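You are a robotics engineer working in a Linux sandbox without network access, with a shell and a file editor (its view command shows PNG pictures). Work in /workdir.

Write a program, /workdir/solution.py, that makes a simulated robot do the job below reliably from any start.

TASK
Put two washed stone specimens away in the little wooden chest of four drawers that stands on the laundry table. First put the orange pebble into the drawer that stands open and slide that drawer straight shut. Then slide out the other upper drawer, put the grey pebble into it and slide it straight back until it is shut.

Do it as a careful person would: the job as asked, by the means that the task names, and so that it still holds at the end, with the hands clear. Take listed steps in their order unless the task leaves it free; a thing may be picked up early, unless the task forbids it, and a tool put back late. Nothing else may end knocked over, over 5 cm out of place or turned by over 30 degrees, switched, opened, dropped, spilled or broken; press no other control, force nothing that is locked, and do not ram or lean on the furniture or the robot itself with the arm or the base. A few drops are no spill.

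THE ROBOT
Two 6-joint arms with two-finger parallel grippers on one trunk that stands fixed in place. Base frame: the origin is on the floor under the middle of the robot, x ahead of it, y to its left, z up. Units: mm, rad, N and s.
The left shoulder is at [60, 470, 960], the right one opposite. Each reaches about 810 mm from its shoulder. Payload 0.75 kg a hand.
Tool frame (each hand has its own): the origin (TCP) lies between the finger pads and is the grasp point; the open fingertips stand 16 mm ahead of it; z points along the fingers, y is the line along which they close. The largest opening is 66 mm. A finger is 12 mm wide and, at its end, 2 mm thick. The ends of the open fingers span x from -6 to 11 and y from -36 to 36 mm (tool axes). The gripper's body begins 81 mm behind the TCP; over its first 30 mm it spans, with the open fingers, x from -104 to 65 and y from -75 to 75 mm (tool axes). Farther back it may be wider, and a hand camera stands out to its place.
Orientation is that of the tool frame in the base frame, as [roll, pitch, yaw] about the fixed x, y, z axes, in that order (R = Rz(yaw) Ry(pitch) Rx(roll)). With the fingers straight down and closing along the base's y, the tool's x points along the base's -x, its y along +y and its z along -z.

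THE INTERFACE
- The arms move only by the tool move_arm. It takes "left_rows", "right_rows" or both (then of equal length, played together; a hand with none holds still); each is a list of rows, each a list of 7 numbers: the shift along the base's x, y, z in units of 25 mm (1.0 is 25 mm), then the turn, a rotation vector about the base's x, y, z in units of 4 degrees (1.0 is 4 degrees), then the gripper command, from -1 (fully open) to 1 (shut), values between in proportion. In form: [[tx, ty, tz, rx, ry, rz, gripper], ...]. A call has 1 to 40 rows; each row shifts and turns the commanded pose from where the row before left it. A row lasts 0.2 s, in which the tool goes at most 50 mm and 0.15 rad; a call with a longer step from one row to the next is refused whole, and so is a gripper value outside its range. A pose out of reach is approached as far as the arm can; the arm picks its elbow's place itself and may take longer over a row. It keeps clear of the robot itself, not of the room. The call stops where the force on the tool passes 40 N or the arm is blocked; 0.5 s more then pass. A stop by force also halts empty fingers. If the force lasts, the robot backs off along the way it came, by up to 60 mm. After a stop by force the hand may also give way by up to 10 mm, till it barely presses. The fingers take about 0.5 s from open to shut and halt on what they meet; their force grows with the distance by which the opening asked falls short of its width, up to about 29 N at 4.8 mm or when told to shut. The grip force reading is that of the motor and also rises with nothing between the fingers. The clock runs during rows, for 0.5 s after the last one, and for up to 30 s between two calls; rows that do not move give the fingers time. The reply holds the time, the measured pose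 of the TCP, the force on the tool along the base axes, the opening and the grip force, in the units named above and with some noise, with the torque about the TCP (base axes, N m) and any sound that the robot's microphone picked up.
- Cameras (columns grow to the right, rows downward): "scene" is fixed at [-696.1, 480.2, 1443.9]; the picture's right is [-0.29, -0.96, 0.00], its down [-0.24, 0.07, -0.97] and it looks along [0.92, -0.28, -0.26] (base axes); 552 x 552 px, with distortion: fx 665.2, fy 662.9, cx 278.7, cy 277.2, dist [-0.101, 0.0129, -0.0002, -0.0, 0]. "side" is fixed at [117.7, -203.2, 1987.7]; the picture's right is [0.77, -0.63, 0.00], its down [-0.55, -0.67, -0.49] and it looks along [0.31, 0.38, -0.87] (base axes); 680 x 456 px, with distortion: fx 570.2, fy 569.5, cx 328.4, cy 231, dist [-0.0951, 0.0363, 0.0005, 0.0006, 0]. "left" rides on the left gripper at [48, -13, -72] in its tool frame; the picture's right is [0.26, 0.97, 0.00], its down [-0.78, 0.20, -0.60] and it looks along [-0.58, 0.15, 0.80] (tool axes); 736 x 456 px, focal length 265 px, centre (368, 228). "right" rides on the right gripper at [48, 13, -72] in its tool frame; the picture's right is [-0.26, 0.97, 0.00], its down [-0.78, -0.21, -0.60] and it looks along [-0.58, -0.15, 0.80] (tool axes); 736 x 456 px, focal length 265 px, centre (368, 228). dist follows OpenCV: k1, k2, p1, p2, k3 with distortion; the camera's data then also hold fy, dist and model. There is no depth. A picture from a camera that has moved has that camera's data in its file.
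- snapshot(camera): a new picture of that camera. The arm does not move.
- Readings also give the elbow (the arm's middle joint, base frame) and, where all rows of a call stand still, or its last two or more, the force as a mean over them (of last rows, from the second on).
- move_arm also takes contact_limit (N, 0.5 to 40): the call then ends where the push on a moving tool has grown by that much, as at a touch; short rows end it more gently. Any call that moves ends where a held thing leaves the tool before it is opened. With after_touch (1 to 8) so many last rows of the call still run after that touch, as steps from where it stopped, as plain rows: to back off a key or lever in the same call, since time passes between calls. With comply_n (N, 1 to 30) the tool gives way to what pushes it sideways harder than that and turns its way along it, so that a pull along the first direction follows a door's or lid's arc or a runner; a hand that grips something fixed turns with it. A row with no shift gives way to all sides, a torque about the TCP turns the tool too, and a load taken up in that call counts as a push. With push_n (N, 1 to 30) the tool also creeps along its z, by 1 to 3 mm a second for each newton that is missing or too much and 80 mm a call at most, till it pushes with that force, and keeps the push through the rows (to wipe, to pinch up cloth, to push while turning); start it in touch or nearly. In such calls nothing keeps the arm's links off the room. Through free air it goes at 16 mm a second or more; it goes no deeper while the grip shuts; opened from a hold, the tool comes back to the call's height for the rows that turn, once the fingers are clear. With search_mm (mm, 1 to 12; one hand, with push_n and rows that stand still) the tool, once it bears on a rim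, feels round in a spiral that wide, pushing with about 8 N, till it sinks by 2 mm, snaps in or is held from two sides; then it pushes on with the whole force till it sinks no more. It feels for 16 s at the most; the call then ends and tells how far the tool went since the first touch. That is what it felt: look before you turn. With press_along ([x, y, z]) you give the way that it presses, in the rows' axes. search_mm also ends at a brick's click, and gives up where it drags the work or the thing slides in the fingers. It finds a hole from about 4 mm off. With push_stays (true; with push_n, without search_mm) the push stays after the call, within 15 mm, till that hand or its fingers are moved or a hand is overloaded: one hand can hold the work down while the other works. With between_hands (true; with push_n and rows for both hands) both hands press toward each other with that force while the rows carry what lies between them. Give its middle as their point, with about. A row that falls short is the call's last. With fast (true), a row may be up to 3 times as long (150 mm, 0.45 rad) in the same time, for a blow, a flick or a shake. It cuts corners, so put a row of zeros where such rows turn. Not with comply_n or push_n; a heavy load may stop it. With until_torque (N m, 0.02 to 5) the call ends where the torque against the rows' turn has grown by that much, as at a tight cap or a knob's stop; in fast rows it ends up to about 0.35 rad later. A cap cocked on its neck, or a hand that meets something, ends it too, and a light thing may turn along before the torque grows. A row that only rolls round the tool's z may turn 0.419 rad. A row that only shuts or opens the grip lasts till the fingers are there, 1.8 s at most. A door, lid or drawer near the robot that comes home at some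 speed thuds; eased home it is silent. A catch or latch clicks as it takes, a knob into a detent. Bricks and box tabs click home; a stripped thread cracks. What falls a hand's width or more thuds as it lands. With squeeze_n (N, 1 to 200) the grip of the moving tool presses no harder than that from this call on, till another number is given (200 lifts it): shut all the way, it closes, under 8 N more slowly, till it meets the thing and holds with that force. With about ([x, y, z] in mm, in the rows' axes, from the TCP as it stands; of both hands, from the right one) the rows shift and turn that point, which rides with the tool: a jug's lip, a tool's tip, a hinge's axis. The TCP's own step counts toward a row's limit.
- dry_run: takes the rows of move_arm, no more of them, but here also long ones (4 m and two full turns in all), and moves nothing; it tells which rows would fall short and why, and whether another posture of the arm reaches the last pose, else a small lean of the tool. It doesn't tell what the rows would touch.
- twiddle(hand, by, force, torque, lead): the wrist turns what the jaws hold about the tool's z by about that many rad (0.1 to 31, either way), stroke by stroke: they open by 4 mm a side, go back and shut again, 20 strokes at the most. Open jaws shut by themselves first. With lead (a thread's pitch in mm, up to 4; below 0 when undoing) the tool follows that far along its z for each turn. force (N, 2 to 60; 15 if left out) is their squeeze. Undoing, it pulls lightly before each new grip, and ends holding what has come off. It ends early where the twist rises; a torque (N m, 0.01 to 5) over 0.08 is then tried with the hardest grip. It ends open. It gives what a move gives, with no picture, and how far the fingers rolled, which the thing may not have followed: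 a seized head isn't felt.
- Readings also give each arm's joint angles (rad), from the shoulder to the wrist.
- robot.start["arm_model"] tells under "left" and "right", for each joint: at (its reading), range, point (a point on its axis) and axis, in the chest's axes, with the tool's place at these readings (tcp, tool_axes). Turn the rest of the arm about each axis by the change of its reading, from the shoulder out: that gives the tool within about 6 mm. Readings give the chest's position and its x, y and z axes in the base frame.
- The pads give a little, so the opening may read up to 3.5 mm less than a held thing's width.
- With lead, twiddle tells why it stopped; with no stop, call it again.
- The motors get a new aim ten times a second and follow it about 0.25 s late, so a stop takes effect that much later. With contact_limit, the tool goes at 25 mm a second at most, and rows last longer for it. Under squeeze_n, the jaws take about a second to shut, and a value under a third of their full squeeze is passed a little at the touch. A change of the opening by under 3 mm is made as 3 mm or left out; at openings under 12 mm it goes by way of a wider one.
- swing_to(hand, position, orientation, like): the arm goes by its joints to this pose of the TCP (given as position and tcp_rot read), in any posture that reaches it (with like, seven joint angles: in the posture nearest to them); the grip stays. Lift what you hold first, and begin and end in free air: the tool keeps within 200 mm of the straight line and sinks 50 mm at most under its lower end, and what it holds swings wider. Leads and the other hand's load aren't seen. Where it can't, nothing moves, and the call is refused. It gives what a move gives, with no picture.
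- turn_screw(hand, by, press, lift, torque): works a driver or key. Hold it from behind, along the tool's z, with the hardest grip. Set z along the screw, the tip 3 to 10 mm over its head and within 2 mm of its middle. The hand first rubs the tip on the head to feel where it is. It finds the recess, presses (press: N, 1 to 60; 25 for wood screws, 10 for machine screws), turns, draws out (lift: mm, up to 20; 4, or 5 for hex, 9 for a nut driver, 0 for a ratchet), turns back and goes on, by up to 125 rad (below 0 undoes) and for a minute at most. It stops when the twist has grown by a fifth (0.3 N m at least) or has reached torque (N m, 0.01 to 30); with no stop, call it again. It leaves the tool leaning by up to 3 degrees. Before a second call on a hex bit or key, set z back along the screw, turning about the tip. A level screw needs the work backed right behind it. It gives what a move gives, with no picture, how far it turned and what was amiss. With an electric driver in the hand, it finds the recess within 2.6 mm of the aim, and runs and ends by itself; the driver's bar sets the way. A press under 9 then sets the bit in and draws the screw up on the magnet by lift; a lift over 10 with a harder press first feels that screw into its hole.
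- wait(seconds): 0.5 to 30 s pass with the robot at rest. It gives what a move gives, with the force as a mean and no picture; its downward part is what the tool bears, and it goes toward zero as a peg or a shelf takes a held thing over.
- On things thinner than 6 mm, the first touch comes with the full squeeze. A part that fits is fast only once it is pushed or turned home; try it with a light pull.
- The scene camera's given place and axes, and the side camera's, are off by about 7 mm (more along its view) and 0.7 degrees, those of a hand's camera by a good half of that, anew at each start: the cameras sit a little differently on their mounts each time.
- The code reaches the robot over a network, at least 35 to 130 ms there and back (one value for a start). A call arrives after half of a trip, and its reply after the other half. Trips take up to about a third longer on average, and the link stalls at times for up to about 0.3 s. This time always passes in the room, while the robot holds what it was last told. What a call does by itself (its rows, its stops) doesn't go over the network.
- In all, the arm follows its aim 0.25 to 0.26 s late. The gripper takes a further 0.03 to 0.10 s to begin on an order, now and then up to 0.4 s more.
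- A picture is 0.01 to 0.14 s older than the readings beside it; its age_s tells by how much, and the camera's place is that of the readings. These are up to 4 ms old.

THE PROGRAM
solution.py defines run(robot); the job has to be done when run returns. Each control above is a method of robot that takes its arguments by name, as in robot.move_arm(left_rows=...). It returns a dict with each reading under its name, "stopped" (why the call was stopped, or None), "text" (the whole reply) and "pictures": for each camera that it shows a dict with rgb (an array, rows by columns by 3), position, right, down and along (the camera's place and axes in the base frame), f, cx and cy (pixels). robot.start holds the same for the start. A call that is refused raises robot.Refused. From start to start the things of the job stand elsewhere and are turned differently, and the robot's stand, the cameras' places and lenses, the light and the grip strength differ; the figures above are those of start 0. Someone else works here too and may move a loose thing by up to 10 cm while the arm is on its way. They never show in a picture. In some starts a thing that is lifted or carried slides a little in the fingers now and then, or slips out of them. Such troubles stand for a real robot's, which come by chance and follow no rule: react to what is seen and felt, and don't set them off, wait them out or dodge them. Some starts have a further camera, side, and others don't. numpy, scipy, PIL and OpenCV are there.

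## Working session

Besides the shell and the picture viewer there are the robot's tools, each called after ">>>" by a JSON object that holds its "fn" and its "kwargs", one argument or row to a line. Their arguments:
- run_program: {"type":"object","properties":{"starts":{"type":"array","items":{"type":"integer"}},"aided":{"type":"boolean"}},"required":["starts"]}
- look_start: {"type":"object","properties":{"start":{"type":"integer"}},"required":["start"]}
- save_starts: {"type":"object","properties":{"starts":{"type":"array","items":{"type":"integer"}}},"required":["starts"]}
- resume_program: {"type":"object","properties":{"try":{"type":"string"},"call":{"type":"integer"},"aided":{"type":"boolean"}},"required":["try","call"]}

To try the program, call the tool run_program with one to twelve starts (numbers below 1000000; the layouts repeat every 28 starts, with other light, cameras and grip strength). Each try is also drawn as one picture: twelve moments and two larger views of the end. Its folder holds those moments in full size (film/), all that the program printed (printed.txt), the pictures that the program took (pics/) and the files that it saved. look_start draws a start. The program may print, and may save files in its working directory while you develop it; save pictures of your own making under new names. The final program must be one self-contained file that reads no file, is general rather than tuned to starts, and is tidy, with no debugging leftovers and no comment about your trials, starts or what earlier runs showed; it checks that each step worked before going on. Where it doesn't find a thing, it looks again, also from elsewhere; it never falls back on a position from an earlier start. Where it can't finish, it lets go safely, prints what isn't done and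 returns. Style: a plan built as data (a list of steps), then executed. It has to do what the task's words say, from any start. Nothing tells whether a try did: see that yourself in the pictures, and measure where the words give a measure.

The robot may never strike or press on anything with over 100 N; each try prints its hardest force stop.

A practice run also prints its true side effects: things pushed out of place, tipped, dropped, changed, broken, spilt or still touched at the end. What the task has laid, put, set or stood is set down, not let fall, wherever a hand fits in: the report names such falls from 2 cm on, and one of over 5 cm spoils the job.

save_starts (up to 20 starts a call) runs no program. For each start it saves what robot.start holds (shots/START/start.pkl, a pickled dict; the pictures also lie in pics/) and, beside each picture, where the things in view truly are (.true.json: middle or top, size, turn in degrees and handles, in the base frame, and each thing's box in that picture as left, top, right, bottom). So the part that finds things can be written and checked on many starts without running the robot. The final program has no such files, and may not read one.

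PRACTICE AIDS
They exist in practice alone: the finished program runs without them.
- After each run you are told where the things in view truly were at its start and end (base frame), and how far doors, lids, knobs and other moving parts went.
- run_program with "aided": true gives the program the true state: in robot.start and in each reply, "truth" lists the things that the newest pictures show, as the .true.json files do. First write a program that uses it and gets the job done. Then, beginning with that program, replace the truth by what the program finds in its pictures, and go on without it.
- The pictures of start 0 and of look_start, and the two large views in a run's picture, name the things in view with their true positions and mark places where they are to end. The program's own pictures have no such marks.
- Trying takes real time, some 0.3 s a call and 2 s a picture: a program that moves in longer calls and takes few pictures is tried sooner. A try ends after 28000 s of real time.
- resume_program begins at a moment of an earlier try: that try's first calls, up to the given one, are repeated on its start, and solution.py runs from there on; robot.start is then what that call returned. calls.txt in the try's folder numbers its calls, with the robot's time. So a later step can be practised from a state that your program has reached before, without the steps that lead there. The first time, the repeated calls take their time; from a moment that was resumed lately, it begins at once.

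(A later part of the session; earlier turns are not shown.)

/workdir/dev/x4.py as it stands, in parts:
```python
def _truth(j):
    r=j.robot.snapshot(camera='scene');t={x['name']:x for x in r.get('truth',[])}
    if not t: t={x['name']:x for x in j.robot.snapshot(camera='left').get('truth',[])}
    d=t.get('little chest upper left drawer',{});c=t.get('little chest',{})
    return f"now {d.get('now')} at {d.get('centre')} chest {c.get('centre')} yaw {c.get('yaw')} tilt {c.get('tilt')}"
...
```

```bash
cd /workdir; grep -E "SCEN|move_knob|!|check_chest|absorb False|find_chest|follow right" runs/016_start23/trace.txt | sed 's/TRUE upper right/T/; s/upper left//; s/np.int64//; s/np.float64//' | cut -c1-165; echo; grep -E "SCEN|move_knob|! pick|plan_press" runs/016_start25/trace.txt runs/016_start12/trace.txt -h | sed 's/TRUE upper right/T/; s/upper left//' | cut -c1-165
```

```text
[  0     0s]  > find_chest  left [4..(35 0)]
[  9    14s]  < find_chest  left [4..(35 0)] => None chest [581.8  78.2 901.4] yaw -0.0 o [-0.3 54.9]
[ 22    36s]  SCENARIO lower 1
[ 24    40s]      absorb False 1 ((2), (138.60000000000002))
[ 30    48s]      absorb False 3 ((4), (120.69999999999999))
[ 30    48s]    > find_chest  left [6..(35 0)]
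[ 38    56s]    < find_chest  left [6..(35 0)] => None chest [581.5  78.1 901.5] yaw 0.1 o [-0.2 54.9]
[ 38    56s]   ! check_chest  left Trouble('the chest is not where it was')
[ 38    56s]  ! lower_into  left 1 Trouble('the chest is not where it was')
[ 38    56s] ! stow  orange pebble open Trouble('the chest is not where it was')
[ 41    65s]   - check_chest  left => None chest [581.8  78.2 901.5] yaw 0.1 o [-0.3 54.9] dragged 0 T:55.0  :0.0
[ 43    67s]   - check_chest  left => None chest [581.5  78.5 901.5] yaw 0.2 o [-0.3 54.9] dragged 0 T:55.0  :0.0
[ 53    90s] SCENARIO shut
[ 55    98s]       absorb False 1 ((0), (70.8))
[ 61   110s]       absorb False 3 ((5), (145.1))
[ 61   110s]     > find_chest  left [6..(35 0)]
[ 69   119s]     < find_chest  left [6..(35 0)] => None chest [582.8  80.  901.5] yaw 0.4 o [-0.3 54.8]
[ 69   119s]    ! check_chest  left Trouble('the chest is not where it was')
[ 69   119s]   ! move_knob  left arr 1 -15.00 16.00 Trouble('the chest is not where it was')
[ 69   119s]  ! slide  left arr 1 0 Trouble('the chest is not where it was')
[ 69   119s] ! shut  open Trouble('the chest is not where it was')
[ 72   132s]    - check_chest  left => None chest [582.9  79.5 901. ] yaw 0.4 o [-0.3 54.7] dragged 0 T:55.0  :0.0
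[ 86   156s]   - move_knob  left arr 1 -15.00 16.00 => True chest [584.2  74.4 901.1] yaw 1.6 o [-0.4 44.5] dragged 1 T:45.8  :0.0
[ 88   163s]    - check_chest  left => None chest [584.4  74.5 900.9] yaw 1.9 o [-0.4 44.9] dragged 1 T:45.8  :0.0
[103   192s]   - move_knob  left arr 1 -49.04 16.00 => True chest [588.   72.2 900.9] yaw 3.2 o [-0.4  3.6] dragged 5 T:4.3  :0.0
[105   198s]    - check_chest  left => None chest [587.6  72.  900.8] yaw 3.3 o [-0.5  3.6] dragged 5 T:4.3  :0.0
[116   219s]   - move_knob  left arr 1 -8.08 16.00 => True chest [591.8  68.9 900.9] yaw 4.9 o [-0.5  1.9] dragged 9 T:2.7  :0.0
[118   226s]    - check_chest  left => None chest [591.3  68.8 900.8] yaw 4.9 o [-0.5  1.9] dragged 9 T:2.7  :0.0
[131   248s]   - move_knob  left arr 1 -6.42 20.80 => True chest [592.1  68.2 900.8] yaw 5.2 o [-0.5 -0.7] dragged 10 T:0.0  :0.0
[133   254s] SCENARIO slide
[141   271s]    absorb False 3 ((57), (100.5))
[143   274s]  - check_chest  right => None chest [581.4  59.8 900.6] yaw 4.7 o [-0.4  0. ] dragged 10 T:0.0  :0.0
[148   290s]    - check_chest  left => None chest [583.2  57.9 900.7] yaw 4.7 o [-0.3 -0.1] dragged 10 T:0.0  :0.0
[161   313s]   - move_knob  left arr 0 15.00 16.00 => True chest [584.1  58.6 900.7] yaw 4.1 o [13.7 -0.2] dragged 11 T:0.0  :14.5
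[163   320s]    - check_chest  left => None chest [583.4  58.2 900.7] yaw 4.4 o [13.6 -0.4] dragged 11 T:0.0  :14.5
[181   349s]   - move_knob  left arr 0 41.29 16.00 => True chest [584.3  58.9 900.6] yaw 3.9 o [52.2 -0.4] dragged 12 T:0.0  :52.9
[193   375s]  SCENARIO lower 0
[195   378s]      absorb False 1 ((0), (123.19999999999997))
[201   387s]      absorb False 3 ((40), (86.20000000000002))
[201   387s]    > find_chest  left [6..(35 0)]
[209   396s]    < find_chest  left [6..(35 0)] => None chest [584.1  58.7 900.7] yaw 3.8 o [52.3 -0.3]
[209   396s]   ! check_chest  left Trouble('the chest is not where it was')
[209   396s]  ! lower_into  left 0 Trouble('the chest is not where it was')
[209   396s] ! stow  grey pebble other Trouble('the chest is not where it was')
[212   405s]   - check_chest  left => None chest [584.   58.9 900.7] yaw 3.9 o [52.3 -0.3] dragged 12 T:0.0  :52.9
[214   407s]   - check_chest  left => None chest [583.3  59.3 900.7] yaw 3.9 o [52.3 -0.5] dragged 12 T:0.0  :52.9
[227   441s]    - check_chest  left => None chest [583.5  58.4 900.5] yaw 4.0 o [52.2 -0.5] dragged 12 T:0.0  :53.0
[241   466s]   - move_knob  left arr 0 -15.00 16.00 => True chest [582.4  59.1 900.5] yaw 4.3 o [35.5 -0.5] dragged 11 T:0.0  :36.0
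[243   472s]    - check_chest  left => None chest [581.7  58.5 900.6] yaw 4.6 o [35.2 -0.5] dragged 11 T:0.0  :36.0
[259   502s]   - move_knob  left arr 0 -39.96 16.00 => True chest [585.6  56.1 900.6] yaw 4.3 o [-0.6 -0.5] dragged 14 T:0.0  :0.1

[ 21    38s]  SCENARIO lower 1
[ 52    93s] SCENARIO shut
[ 68   122s]   ! move_knob  left arr 1 -15.00 16.00 Trouble('the chest is not where it was')
[ 85   160s]   - move_knob  left arr 1 -15.00 16.00 => True chest [568.6  71.2 900.7] yaw 0.1 o [-0.4 39.9] dragged -1 T:40.9  :0.0
[101   194s]   - move_knob  left arr 1 -44.37 16.00 => True chest [571.8  68.8 900.6] yaw 1.3 o [-0.4 -0.4] dragged 2 T:0.1  :0.0
[103   199s] SCENARIO slide
[103   199s]  - plan_press right 0 => pose[ 562.    33.8 1064.4]t69 
[113   219s]  - plan_press right 0 => pose[ 602.4  -26.  1065.7]t63 
[131   257s]   - move_knob  left arr 0 15.00 16.00 => False chest [580.   74.5 901. ] yaw -0.3 o [-0.7 -0.5] dragged 7 T:0.1  :0.1
[147   288s]   - move_knob  left arr 0 15.00 12.80 => True chest [580.5  74.5 901. ] yaw -0.5 o [13.3 -0.4] dragged 8 T:0.1  :14.4
[164   320s]   - move_knob  left arr 0 41.66 12.80 => True chest [580.4  74.6 901. ] yaw -0.5 o [54.6 -0.4] dragged 8 T:0.1  :54.4
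[176   346s]  SCENARIO lower 0
[212   419s]   - move_knob  left arr 0 -15.00 16.00 => True chest [580.1  74.7 900.9] yaw -0.4 o [39.1 -0.4] dragged 9 T:0.1  :39.2
[232   457s]   - move_knob  left arr 0 -43.62 16.00 => True chest [582.   73.2 900.9] yaw -0.3 o [-0.6 -0.4] dragged 11 T:0.1  :0.0
[ 49   111s]   - move_knob  left arr 1 -15.00 16.00 => True chest [585.1 132.9 900.4] yaw 0.2 o [-0.4 39.7] dragged -2 T:40.2  :0.0
[ 68   149s]   - move_knob  left arr 1 -44.24 16.00 => True chest [586.2 131.  900.4] yaw 1.0 o [-0.4 -0.4] dragged -0 T:0.0  :0.0
[ 68   149s] SCENARIO under
[ 74   158s] ! pick  grey pebble stone[430.8 345.9 914.4][28.  29.2 32.2]s0.38 (left) Trouble('the grey pebble is no longer seen where it lay')
[ 81   162s]  - plan_press right 0 => pose[ 587.8   26.6 1062.1]t78 
[ 91   181s]  - plan_press right 0 => pose[ 588.    24.8 1062.3]t75 
[110   222s]   - move_knob  left arr 0 15.00 16.00 => True chest [580.9 122.8 899.9] yaw 0.2 o [15.  -0.3] dragged 0 T:0.0  :15.6
[129   258s]   - move_knob  left arr 0 39.96 16.00 => True chest [580.6 123.2 900. ] yaw 0.1 o [54.8 -0.4] dragged 1 T:0.0  :54.9
[165   344s]   - move_knob  left arr 0 -15.00 16.00 => True chest [579.5 123.7 900. ] yaw 0.1 o [39.6 -0.5] dragged 0 T:0.1  :39.9
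[184   382s]   - move_knob  left arr 0 -44.10 16.00 => True chest [581.5 121.7 900. ] yaw 0.2 o [-0.2 -0.4] dragged 2 T:0.1  :0.4
```

```bash
cd /workdir && wc -l src/*.py && cat src/90_job.py
```

```text
   92 src/10_geometry.py
  107 src/20_model.py
  224 src/30_pictures.py
  158 src/40_estimate.py
  167 src/50_finding.py
   57 src/60_room.py
  163 src/70_arm.py
  183 src/80_planning.py
  498 src/90_job.py
 1649 total
# -------------------------------------------------------------------------------------- the job

SURVEY = ((0.6, 0.9, 320), (0.85, 0.5, 250), (0.45, 0.7, 260))
CHEST_SEARCH = [(600, y) for y in (100, -150, 350)]
PEBBLE_SEARCH = [(x, y) for y in (100, -100, 300, -280) for x in (330, 520)]
ONE_DRAWER_OPEN = [(0, DRAWER_TRAVEL), (DRAWER_TRAVEL, 0), (0, 35), (35, 0)]
SCOUTING_LIMIT = 400.0
WELL_SHUT, BARELY_SHUT, BARELY_OPEN, WELL_OPEN, OVERTRAVEL = 0.2, 2.0, 42.0, 51.0, 4.5
TRIAL_STRIDE, DRAG_LIMIT, TIPPING = 15.0, 28.0, 2.5
PUSHING_DIP, PULLING_DIP = np.radians([6, 14])
LEAN, PRESS = 16.0, 40.0
EASY_FALL, FALL_LIMIT = 45.0, 54.0


class Job:
    """The steps of the job. Each checks its result and raises Trouble if it failed; it may then be repeated."""

    def __init__(self, robot):
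        self.robot, self.estimate = robot, Estimate()
        self.arms = [Arm(robot, hand, self.estimate) for hand in SIDES]
        self.scout = self.arms[0]
        self.hints = {ORANGE: [], GREY: []}
        self.lifted, self.released, self.doubted = set(), set(), np.zeros(3)
        self.drawers, self.dragged = {}, 0.0
        for arm in self.arms:
            self.note(arm.view(robot.start["pictures"][arm.hand]))

    # Moving about

    def other(self, arm):
        return self.arms[1 - self.arms.index(arm)]

    def travel(self, arm, pose):
        end, lead_in = arm.joints(pose), []
        if arm.parked:
            turned_in = np.r_[max(arm.q[0], REST_WAIST), arm.q[1] - 0.1, arm.q[2:]]
            lead_in = [turned_in, rest_posture(max(end[0], REST_WAIST))]
            arm.parked = False
        arm.sweep(*lead_in, *plan_route(arm, self.other(arm), (lead_in or [arm.q])[-1], end))
        if np.abs(arm.q - end).max() > 0.05:
            arm.align()
            arm.sweep(*plan_route(arm, self.other(arm), arm.q, end))

    def park(self, arm):
        if not arm.parked:
            if arm.load is None:
                arm.set_opening(FULL_OPENING)
            drawn_in = rest_posture(max(arm.q[0], REST_WAIST))
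            arm.sweep(*plan_route(arm, self.other(arm), arm.q, drawn_in), rest_posture(REST_WAIST))
            arm.parked = True

    def engage(self, arm):
        """Have the other arm make way for this one, whose errors are then measured on the chest."""
        self.park(self.other(arm))
        if not arm.calibrated:
            views = self.survey(arm, self.estimate.chest.p)
            arm.calibrated = self.estimate.absorb(views) or self.lock_chest(views, [self.estimate.openings])
        if not arm.calibrated:
            self.find_chest(arm, [self.estimate.openings])

    # Looking

    def note(self, view):
        for pebble, hints in self.hints.items():
            hints += sightings(view, self.estimate.camera(view), pebble, self.estimate.table)[:3]
        return view

    def look(self, arm):
        return self.note(arm.view())

    def look_from(self, arm, target, tilt, heading, distance, roll=0.0):
        pose = viewpoint(arm, self.other(arm), target, tilt, heading, distance, roll)
        if pose is None:
            return None
        self.travel(arm, pose)
        return self.look(arm)

    def look_down_on(self, arm, place, distance, roll=0.0):
        return self.look_from(arm, place, 0.15, arm.bearing(place), distance, roll)

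    def overlook(self, arm, drawer):
        """Go to where the hand's camera sees a drawer and the chest from above."""
        front = self.estimate.chest.outer([-30, DRAWER_Y[drawer] / 2, 100])
        lookout = viewpoint(arm, self.other(arm), front, 0.6, 0.6 * arm.bearing(front), 230)
        if lookout:
            self.travel(arm, lookout)

    def fixed_views(self):
        return [self.note(View(self.robot.snapshot(camera=name)["pictures"][name]))
                for name in self.robot.start["pictures"] if name not in SIDES]

    def survey(self, arm, place):
        """Pictures from three sides of a chest that stands about there."""
        target = np.r_[place[:2], self.estimate.table + 80]
        views = [self.look_from(arm, target, tilt, share * arm.bearing(target), distance)
                 for tilt, share, distance in SURVEY]
        return [view for view in views if view]

    def lock_chest(self, views, states):
        """Match the chest afresh, wherever the pictures show it."""
        rivals = [self.estimate.supposing((*place, yaw), state)
                  for place, yaw, state in product(chest_guesses(views, self.estimate, 2), CHEST_YAWS, states)]
        return len(views) > 1 and bool(rivals) and self.estimate.absorb(views, rivals)

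    def find_chest(self, arm, states):
        for place in chest_guesses(self.fixed_views(), self.estimate) + CHEST_SEARCH:
            self.estimate.put_chest(*place, 0)
            if self.lock_chest(self.survey(arm, place), states):
                arm.calibrated = True
                return
        raise Trouble("the chest was not found")

    def check_chest(self, arm):
        """Bring the chest's place up to date, from where the hand is or else by looking from all round."""
        pose, expected = arm.pose, self.estimate.chest.p
        if self.estimate.absorb([self.look(arm)]):
            return
        self.estimate.loosen_chest(6)
        if not self.estimate.absorb(self.survey(arm, expected)):
            self.find_chest(arm, [self.estimate.openings, (0, 0)] + ONE_DRAWER_OPEN)
        if np.linalg.norm(self.estimate.chest.p - expected) > 8:
            raise Trouble("the chest is not where it was")
        self.travel(arm, pose)

    def forget(self, pebble, place):
        self.hints[pebble] = [hint for hint in self.hints[pebble]
                              if np.linalg.norm(hint.stone.centre - place) > 50]

    def leads(self, pebble, count):
        """Places where the pictures so far suggest that a pebble lies, the likeliest first."""
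        for _ in range(count):
            hints = [hint for hint in self.hints[pebble] if hint.score > 0.2]
            if hints:
                yield max(hints, key=lambda hint: hint.score).stone.centre

    def places_to_search(self, pebble):
        yield from self.leads(pebble, 2)
        self.fixed_views()
        yield from self.leads(pebble, 3)
        for x, y in PEBBLE_SEARCH:
            yield np.array([x, y, self.estimate.table])
            yield from self.leads(pebble, 1)

    def spot(self, view, pebble, least_score):
        """The pebble on the table, if a hand's picture shows all of it from near by."""
        camera = self.estimate.camera(view)
        for sighting in sightings(view, camera, pebble, self.estimate.table):
            sight = np.linspace(camera.p, sighting.stone.centre, 100)
            if (sighting.score > least_score and sighting.whole and np.linalg.norm(sight[-1] - sight[0]) < 380
                    and chest_clearance(self.estimate, sight) > 1):
                return sighting
        return None

    def find_pebble(self, pebble):
        """Look where the pebble seems to be, then all over the table."""
        self.engage(self.scout)
        self.scout.set_opening(FULL_OPENING)
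        for place in self.places_to_search(pebble):
            self.forget(pebble, place)
            view = self.look_down_on(self.scout, np.minimum(place, [np.inf, SCOUTING_LIMIT, np.inf]), 210)
            sighting = view and self.spot(view, pebble, pebble.sure_score)
            if sighting:
                return sighting
            self.forget(pebble, place)
        raise Missing(f"the {pebble.name} was not found")

    def is_filled(self, arm, drawer):
        """Whether a pebble shows in an open drawer, with the hand's camera on one side or another."""
        arm.set_opening(FULL_OPENING)
        floor = self.estimate.chest.outer([-22, DRAWER_Y[drawer], DRAWER_FLOOR + 15])
        for roll in (2.4, 1.6, 0):
            view = self.look_down_on(arm, floor, 170, roll * SIDES[arm.hand])
            if view and self.estimate.absorb([view]) and roundness(view, self.estimate, drawer) > 0.8:
                return True
        return False

    # Handling the pebbles

    def holder(self):
        return next((arm for arm in self.arms if arm.load), None)

    def grasp_for(self, arm, pebble, stone):
        grasp = plan_grasp(arm, stone, self.estimate)
        if grasp is None:
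            raise Trouble(f"the {arm.hand} hand cannot get at the {pebble.name}")
        return grasp

    def close_in(self, arm, pebble, sighting):
        """Bring the hand over a pebble, looking at it anew on the way; gives the pebble and the grasp.

        If it does not show from so near, it is sought again, and then trusted if it lies where it lay.
        """
        stone = sighting.stone
        trusted = np.linalg.norm(self.doubted - stone.centre) < 10
        arm.set_opening(PEBBLE_OPENING)
        for distance in (80, 45):
            grasp = self.grasp_for(arm, pebble, stone)
            self.travel(arm, backed(grasp, distance))
            self.forget(pebble, stone.centre)
            nearer = self.spot(self.look(arm), pebble, 0.1)
            if nearer and np.linalg.norm(nearer.stone.centre - stone.centre) < 25:
                if nearer.score > 0.7 * sighting.score:
                    stone = Stone(nearer.stone.centre, stone.shape)
            elif not trusted:
                self.doubted = sighting.stone.centre
                self.hints[pebble].append(sighting._replace(score=0.3))
                raise Trouble(f"the {pebble.name} is no longer seen where it lay")
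        return stone, holding(pebble_hold(pebble.height), stone.centre, grasp.R)

    def pick(self, pebble, sighting, takers):
        """Take a pebble up, with one of these arms if they get at it."""
        arm = next((arm for arm in takers + self.arms if plan_grasp(arm, sighting.stone, self.estimate)), takers[0])
        self.engage(arm)
        stone, grasp = self.close_in(arm, pebble, sighting)
        self.hints[pebble] = [sighting]
        self.lifted.add(pebble)
        self.released.discard(pebble)
        try:
            arm.glide(backed(grasp, 25), backed(grasp, 3), step=6)
            arm.settle(grasp)
            arm.open_to(0)
            if abs(arm.opening - pebble.width) > 8:
                arm.open_to(PEBBLE_OPENING)
                raise Trouble(f"the fingers have no proper hold on the {pebble.name}")
            arm.load, arm.taken_at = stone.inside(grasp), grasp
        finally:
            arm.back_out(way_up(grasp))
        if arm.load is None:
            raise Trouble(f"the {pebble.name} slipped out")

    def let_go(self, arm, play):
        arm.load = None
        arm.open_to(arm.opening + play)

    def set_down(self, arm, pose):
        self.travel(arm, way_up(pose)[-1])
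        try:
            arm.glide(*way_up(pose)[-2::-1], step=5)
            self.let_go(arm, 20)
        finally:
            arm.back_out(way_up(pose))

    def move_aside(self, arm, pebble, takers):
        """Lay a held pebble on a bare part of the table, well off the chest, where these arms get at it."""
        middle = np.array([360, 50, self.estimate.table])
        view = self.look_down_on(arm, middle, 300)
        if view is None:
            raise Trouble("the table cannot be looked at")
        places = middle + corners(range(-90, 91, 30), range(-180, 181, 30), [0])
        roughness = [clutter(view, self.estimate.camera(view), place, 45) for place in places]
        for place in places[np.argsort(roughness)[:np.isfinite(roughness).sum() // 2]]:
            pose = plan_laying(arm, place)
            if pose and any(plan_grasp(taker, arm.load.inside(pose.inverse()), self.estimate) for taker in takers):
                self.hints[pebble] = [Sighting(arm.load.inside(pose.inverse()), 1.0, True)]
                return self.set_down(arm, pose)
        raise Trouble(f"there is no bare place for the {pebble.name}")

    def within_grasp(self, sighting, drawer, opening):
        """Whether a hand would get at a pebble with a drawer open by so much."""
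        scene = self.estimate.copy()
        scene.put_drawer(drawer, opening)
        return any(plan_grasp(arm, sighting.stone, scene) for arm in self.arms)

    def fetch(self, pebble, which):
        """Get a pebble into a hand that reaches well down into its drawer; gives that arm."""
        drawer = self.drawers[which]
        typical = Stone(pebble_hold(pebble.height), np.diag([pebble.width, pebble.width, pebble.height]) ** 2 / 4)
        falls = {arm: plan_descent(arm, typical, drawer)[0] for arm in self.arms}
        placers = [arm for arm in self.arms if falls[arm] <= max(EASY_FALL, min(falls.values()))]
        if not self.holder():
            sighting = self.find_pebble(pebble)
            opening = self.estimate.openings[drawer]
            if not self.within_grasp(sighting, drawer, opening) and self.within_grasp(sighting, drawer, 0):
                self.shut(which)
                raise Trouble(f"the {pebble.name} lies under the drawer, which has to be out of the way first")
            self.pick(pebble, sighting, placers)
        if self.holder() not in placers:
            self.move_aside(self.holder(), pebble, placers)
            self.pick(pebble, self.find_pebble(pebble), placers)
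        return self.holder()

    def way_into(self, arm, drawer):
        self.check_chest(arm)
        fall, way = plan_descent(arm, arm.load, drawer)
        if fall > FALL_LIMIT:
            self.set_down(arm, arm.taken_at)
            raise Trouble("the hand does not get far enough into the drawer")
        return way

    def lower_into(self, arm, drawer):
        self.overlook(arm, drawer)
        self.travel(arm, self.way_into(arm, drawer)[0])
        way = self.way_into(arm, drawer)
        arm.settle(way[0])
        try:
            arm.follow([arm.joints(pose) for pose in way[1::2] + way[-1:]], free=False)
            if arm.pose.p[2] - way[-1].p[2] < 12:
                self.let_go(arm, RELEASE_PLAY)
        finally:
            arm.back_out(way[::-2] + way[:1])
        if arm.load:
            self.set_down(arm, arm.taken_at)
            raise Trouble("the hand was held up on its way into the drawer")

    # Handling the drawers

    def knob_grip(self, drawer, dip):
        """An arm that reaches a drawer's knob, and its tool axes."""
        for arm in self.arms:
            axes = plan_knob(arm, drawer, dip)
            if axes is not None:
                self.engage(arm)
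                return arm, axes
        raise Trouble("no hand reaches the knob")

    def measure_drawer(self, arm, drawer, knob):
        """Find how far a drawer is open now that its knob was left at a place, and how the chest has moved."""
        before, openings = self.estimate.copy(), np.linspace(0, DRAWER_TRAVEL, 12)
        places = [before.chest.outer(knob_middle(drawer, opening)) for opening in openings]
        rivals = [before.slid(drawer, opening, place) for opening, place in zip(openings, places)]
        rivals += [before.slid(drawer, opening, knob) for opening, place in zip(openings, places)
                   if 5 < np.linalg.norm(place - knob) < 25]
        self.overlook(arm, drawer)
        if not self.estimate.absorb([self.look(arm)], rivals):
            self.find_chest(arm, [rival.openings for rival in rivals[:len(openings):2]])
        self.dragged += before.chest.inner(self.estimate.chest.p)[0]

    @contextmanager
    def knob_held(self, arm, axes, drawer):
        def at_knob(distance):
            return knob_pose(self.estimate.chest, drawer, self.estimate.openings[drawer] + distance, axes)

        arm.set_opening(KNOB_OPENING)
        self.travel(arm, at_knob(50).shifted(10 * UP))
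        self.check_chest(arm)
        try:
            arm.glide(at_knob(25), at_knob(0), step=6)
            arm.settle(at_knob(0))
            arm.open_to(0)
            yield
        finally:
            relaxed, outward = arm.pose.shifted((at_knob(0).p - arm.pose.p) * UP), -self.estimate.chest.R[:, 0]
            arm.glide(relaxed, free=False)
            arm.open_to(KNOB_OPENING)
            arm.back_out([relaxed, relaxed.shifted(25 * outward), relaxed.shifted(45 * outward + 8 * UP)])
            self.measure_drawer(arm, drawer, relaxed.outer(KNOB_HOLD))

    def move_knob(self, arm, axes, drawer, way, lean):
        """Move a knob so far out or in, bearing down by aiming so far below it; tells if the chest stayed upright."""
        def aim_at(part):
            pose = knob_pose(self.estimate.chest, drawer, self.estimate.openings[drawer] + part, axes)
            arm.glide(pose.shifted(-lean * UP), step=3, free=False)
            return self.estimate.chest.R.T @ (taken.p - arm.pose.p)

        with self.knob_held(arm, axes, drawer):
            taken, lag = arm.pose, 0.0
            parts = np.r_[np.sign(way), np.linspace(0, way, int(abs(way) / 8) + 2)[1:]]
            for last, part in zip(np.r_[0, parts], parts):
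                if not KNOB_RADIUS < arm.opening < 3 * KNOB_RADIUS:
                    raise Trouble("the fingers do not hold the knob")
                gone, _, sunk = aim_at(part + lag)
                if way > 0 and sunk > TIPPING:
                    aim_at(last - sunk)
                    return False
                lag = np.clip(part + lag - gone, -4, 4)
        return True

    def slide(self, arm, axes, drawer, goal):
        """Move a drawer toward an opening: a short way first, to see that the light chest stays where it is."""
        lean, stride = LEAN, TRIAL_STRIDE
        for _ in range(7):
            opening = self.estimate.openings[drawer]
            arrived = opening > WELL_OPEN if goal else opening < WELL_SHUT
            if arrived or self.dragged * np.sign(opening - goal) > DRAG_LIMIT:
                return
            way = np.clip((goal or -OVERTRAVEL) - opening, -stride, stride)
            if not self.move_knob(arm, axes, drawer, way, lean):
                lean, stride = 0.8 * lean, TRIAL_STRIDE
            elif not goal and opening < BARELY_SHUT:
                return
            elif (self.estimate.openings[drawer] - opening) / np.clip(goal - opening, -stride, stride) < 0.6:
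                lean, stride = min(1.3 * lean, 2 * LEAN), TRIAL_STRIDE
            else:
                stride = DRAWER_TRAVEL

    @contextmanager
    def chest_steadied(self, helper, drawer):
        """Have a hand press on the chest's top, if it gets there."""
        if plan_press(helper, drawer):
            self.engage(helper)
            self.overlook(helper, 1 - drawer)
            self.check_chest(helper)
        pose = plan_press(helper, drawer)
        if pose is None:
            self.park(helper)
            yield
            return
        above = backed(pose, 25).shifted(30 * UP)
        helper.set_opening(0)
        self.travel(helper, above)
        try:
            helper.glide(pose.shifted(12 * UP), pose.shifted(3 * UP), step=5)
            helper.send(line(helper.command, helper.command.shifted(-PRESS * UP), 4))
            yield
        finally:
            helper.back_out([pose, pose.shifted(12 * UP), above])

    # The steps

    def survey_chest(self):
        self.find_chest(self.scout, ONE_DRAWER_OPEN)
        first = int(np.argmax(self.estimate.openings))
        self.drawers = {"open": first, "other": 1 - first}

    def stow(self, pebble, which):
        drawer = self.drawers[which]
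        if self.estimate.openings[drawer] < BARELY_OPEN:
            self.make_room(pebble, which)
            self.slide_out(which)
        try:
            arm = self.fetch(pebble, which)
        except Missing:
            if pebble in self.lifted and self.is_filled(self.scout, drawer):
                return
            if pebble not in self.released:
                raise
            print(f"The {pebble.name} was let go in the drawer; it shows neither there nor on the table.")
            return
        self.lower_into(arm, drawer)
        self.released.add(pebble)
        if not self.is_filled(arm, drawer):
            raise Trouble(f"the {pebble.name} is not seen in the drawer")

    def make_room(self, pebble, which):
        """Move a pebble aside if no hand would get at it with that drawer out."""
        if not self.holder():
            sighting = self.find_pebble(pebble)
            if self.within_grasp(sighting, self.drawers[which], DRAWER_TRAVEL + 15):
                return
            self.pick(pebble, sighting, self.arms)
        self.move_aside(self.holder(), pebble, [self.holder()])

    def shut(self, which):
        drawer = self.drawers[which]
        self.slide(*self.knob_grip(drawer, PUSHING_DIP), drawer, 0)
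        if self.estimate.openings[drawer] > BARELY_SHUT:
            raise Trouble("the drawer does not shut")

    def slide_out(self, which):
        drawer = self.drawers[which]
        arm, axes = self.knob_grip(drawer, PULLING_DIP)
        with self.chest_steadied(self.other(arm), drawer):
            self.slide(arm, axes, drawer, DRAWER_TRAVEL)
        if self.estimate.openings[drawer] < BARELY_OPEN:
            raise Trouble("the drawer does not slide out")

    def rest(self):
        for arm in self.arms:
            if arm.load:
                self.set_down(arm, arm.taken_at)
            self.park(arm)


PLAN = [
    ("find the chest and its open drawer", Job.survey_chest, ()),
    ("put the orange pebble into the open drawer", Job.stow, (ORANGE, "open")),
    ("slide that drawer shut", Job.shut, ("open",)),
    ("see that the grey pebble is out of the other drawer's way", Job.make_room, (GREY, "other")),
    ("slide out the other upper drawer", Job.slide_out, ("other",)),
    ("put the grey pebble into it", Job.stow, (GREY, "other")),
    ("slide it shut", Job.shut, ("other",)),
    ("take the hands clear", Job.rest, ()),
]
ATTEMPTS = 7


def carry_out(job, name, step, arguments):
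    """Repeat a step till it works, a few times at most; tells whether it did."""
    for _ in range(ATTEMPTS):
        try:
            step(job, *arguments)
            return True
        except (Trouble, job.robot.Refused) as trouble:
            print(f"{name}: {trouble}")
            for arm in job.arms:
                arm.command = None
    return False


def run(robot):
    job = Job(robot)
    for index, entry in enumerate(PLAN):
        if not carry_out(job, *entry):
            undone = PLAN[index:-1] if carry_out(job, *PLAN[-1]) else PLAN[index:]
            if undone:
                print("Not done: " + "; ".join(name for name, _, _ in undone))
                return
    print("Done: both pebbles are in their drawers, and the drawers are shut.")
```

```bash
cd /workdir && cat dev/build.py && ls runs | tail -20
```

```text
import glob,sys
src=''.join(open(f).read() for f in sorted(glob.glob('/workdir/src/*.py'))).rstrip()+'\n'
open('/workdir/dev/prog.py','w').write(src)
if len(sys.argv)>1:
    tail=''.join('\n\n'+open(f'/workdir/dev/{n}.py').read() for n in sys.argv[1:] if n!='final')
    open('/workdir/solution.py','w').write(src+tail)
014_start77
014_start9
015_start100
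015_start103
015_start105
015_start108
015_start86
015_start89
015_start91
015_start92
015_start94
015_start95
015_start96
015_start97
016_start12
016_start16
016_start17
016_start22
016_start23
016_start25
```

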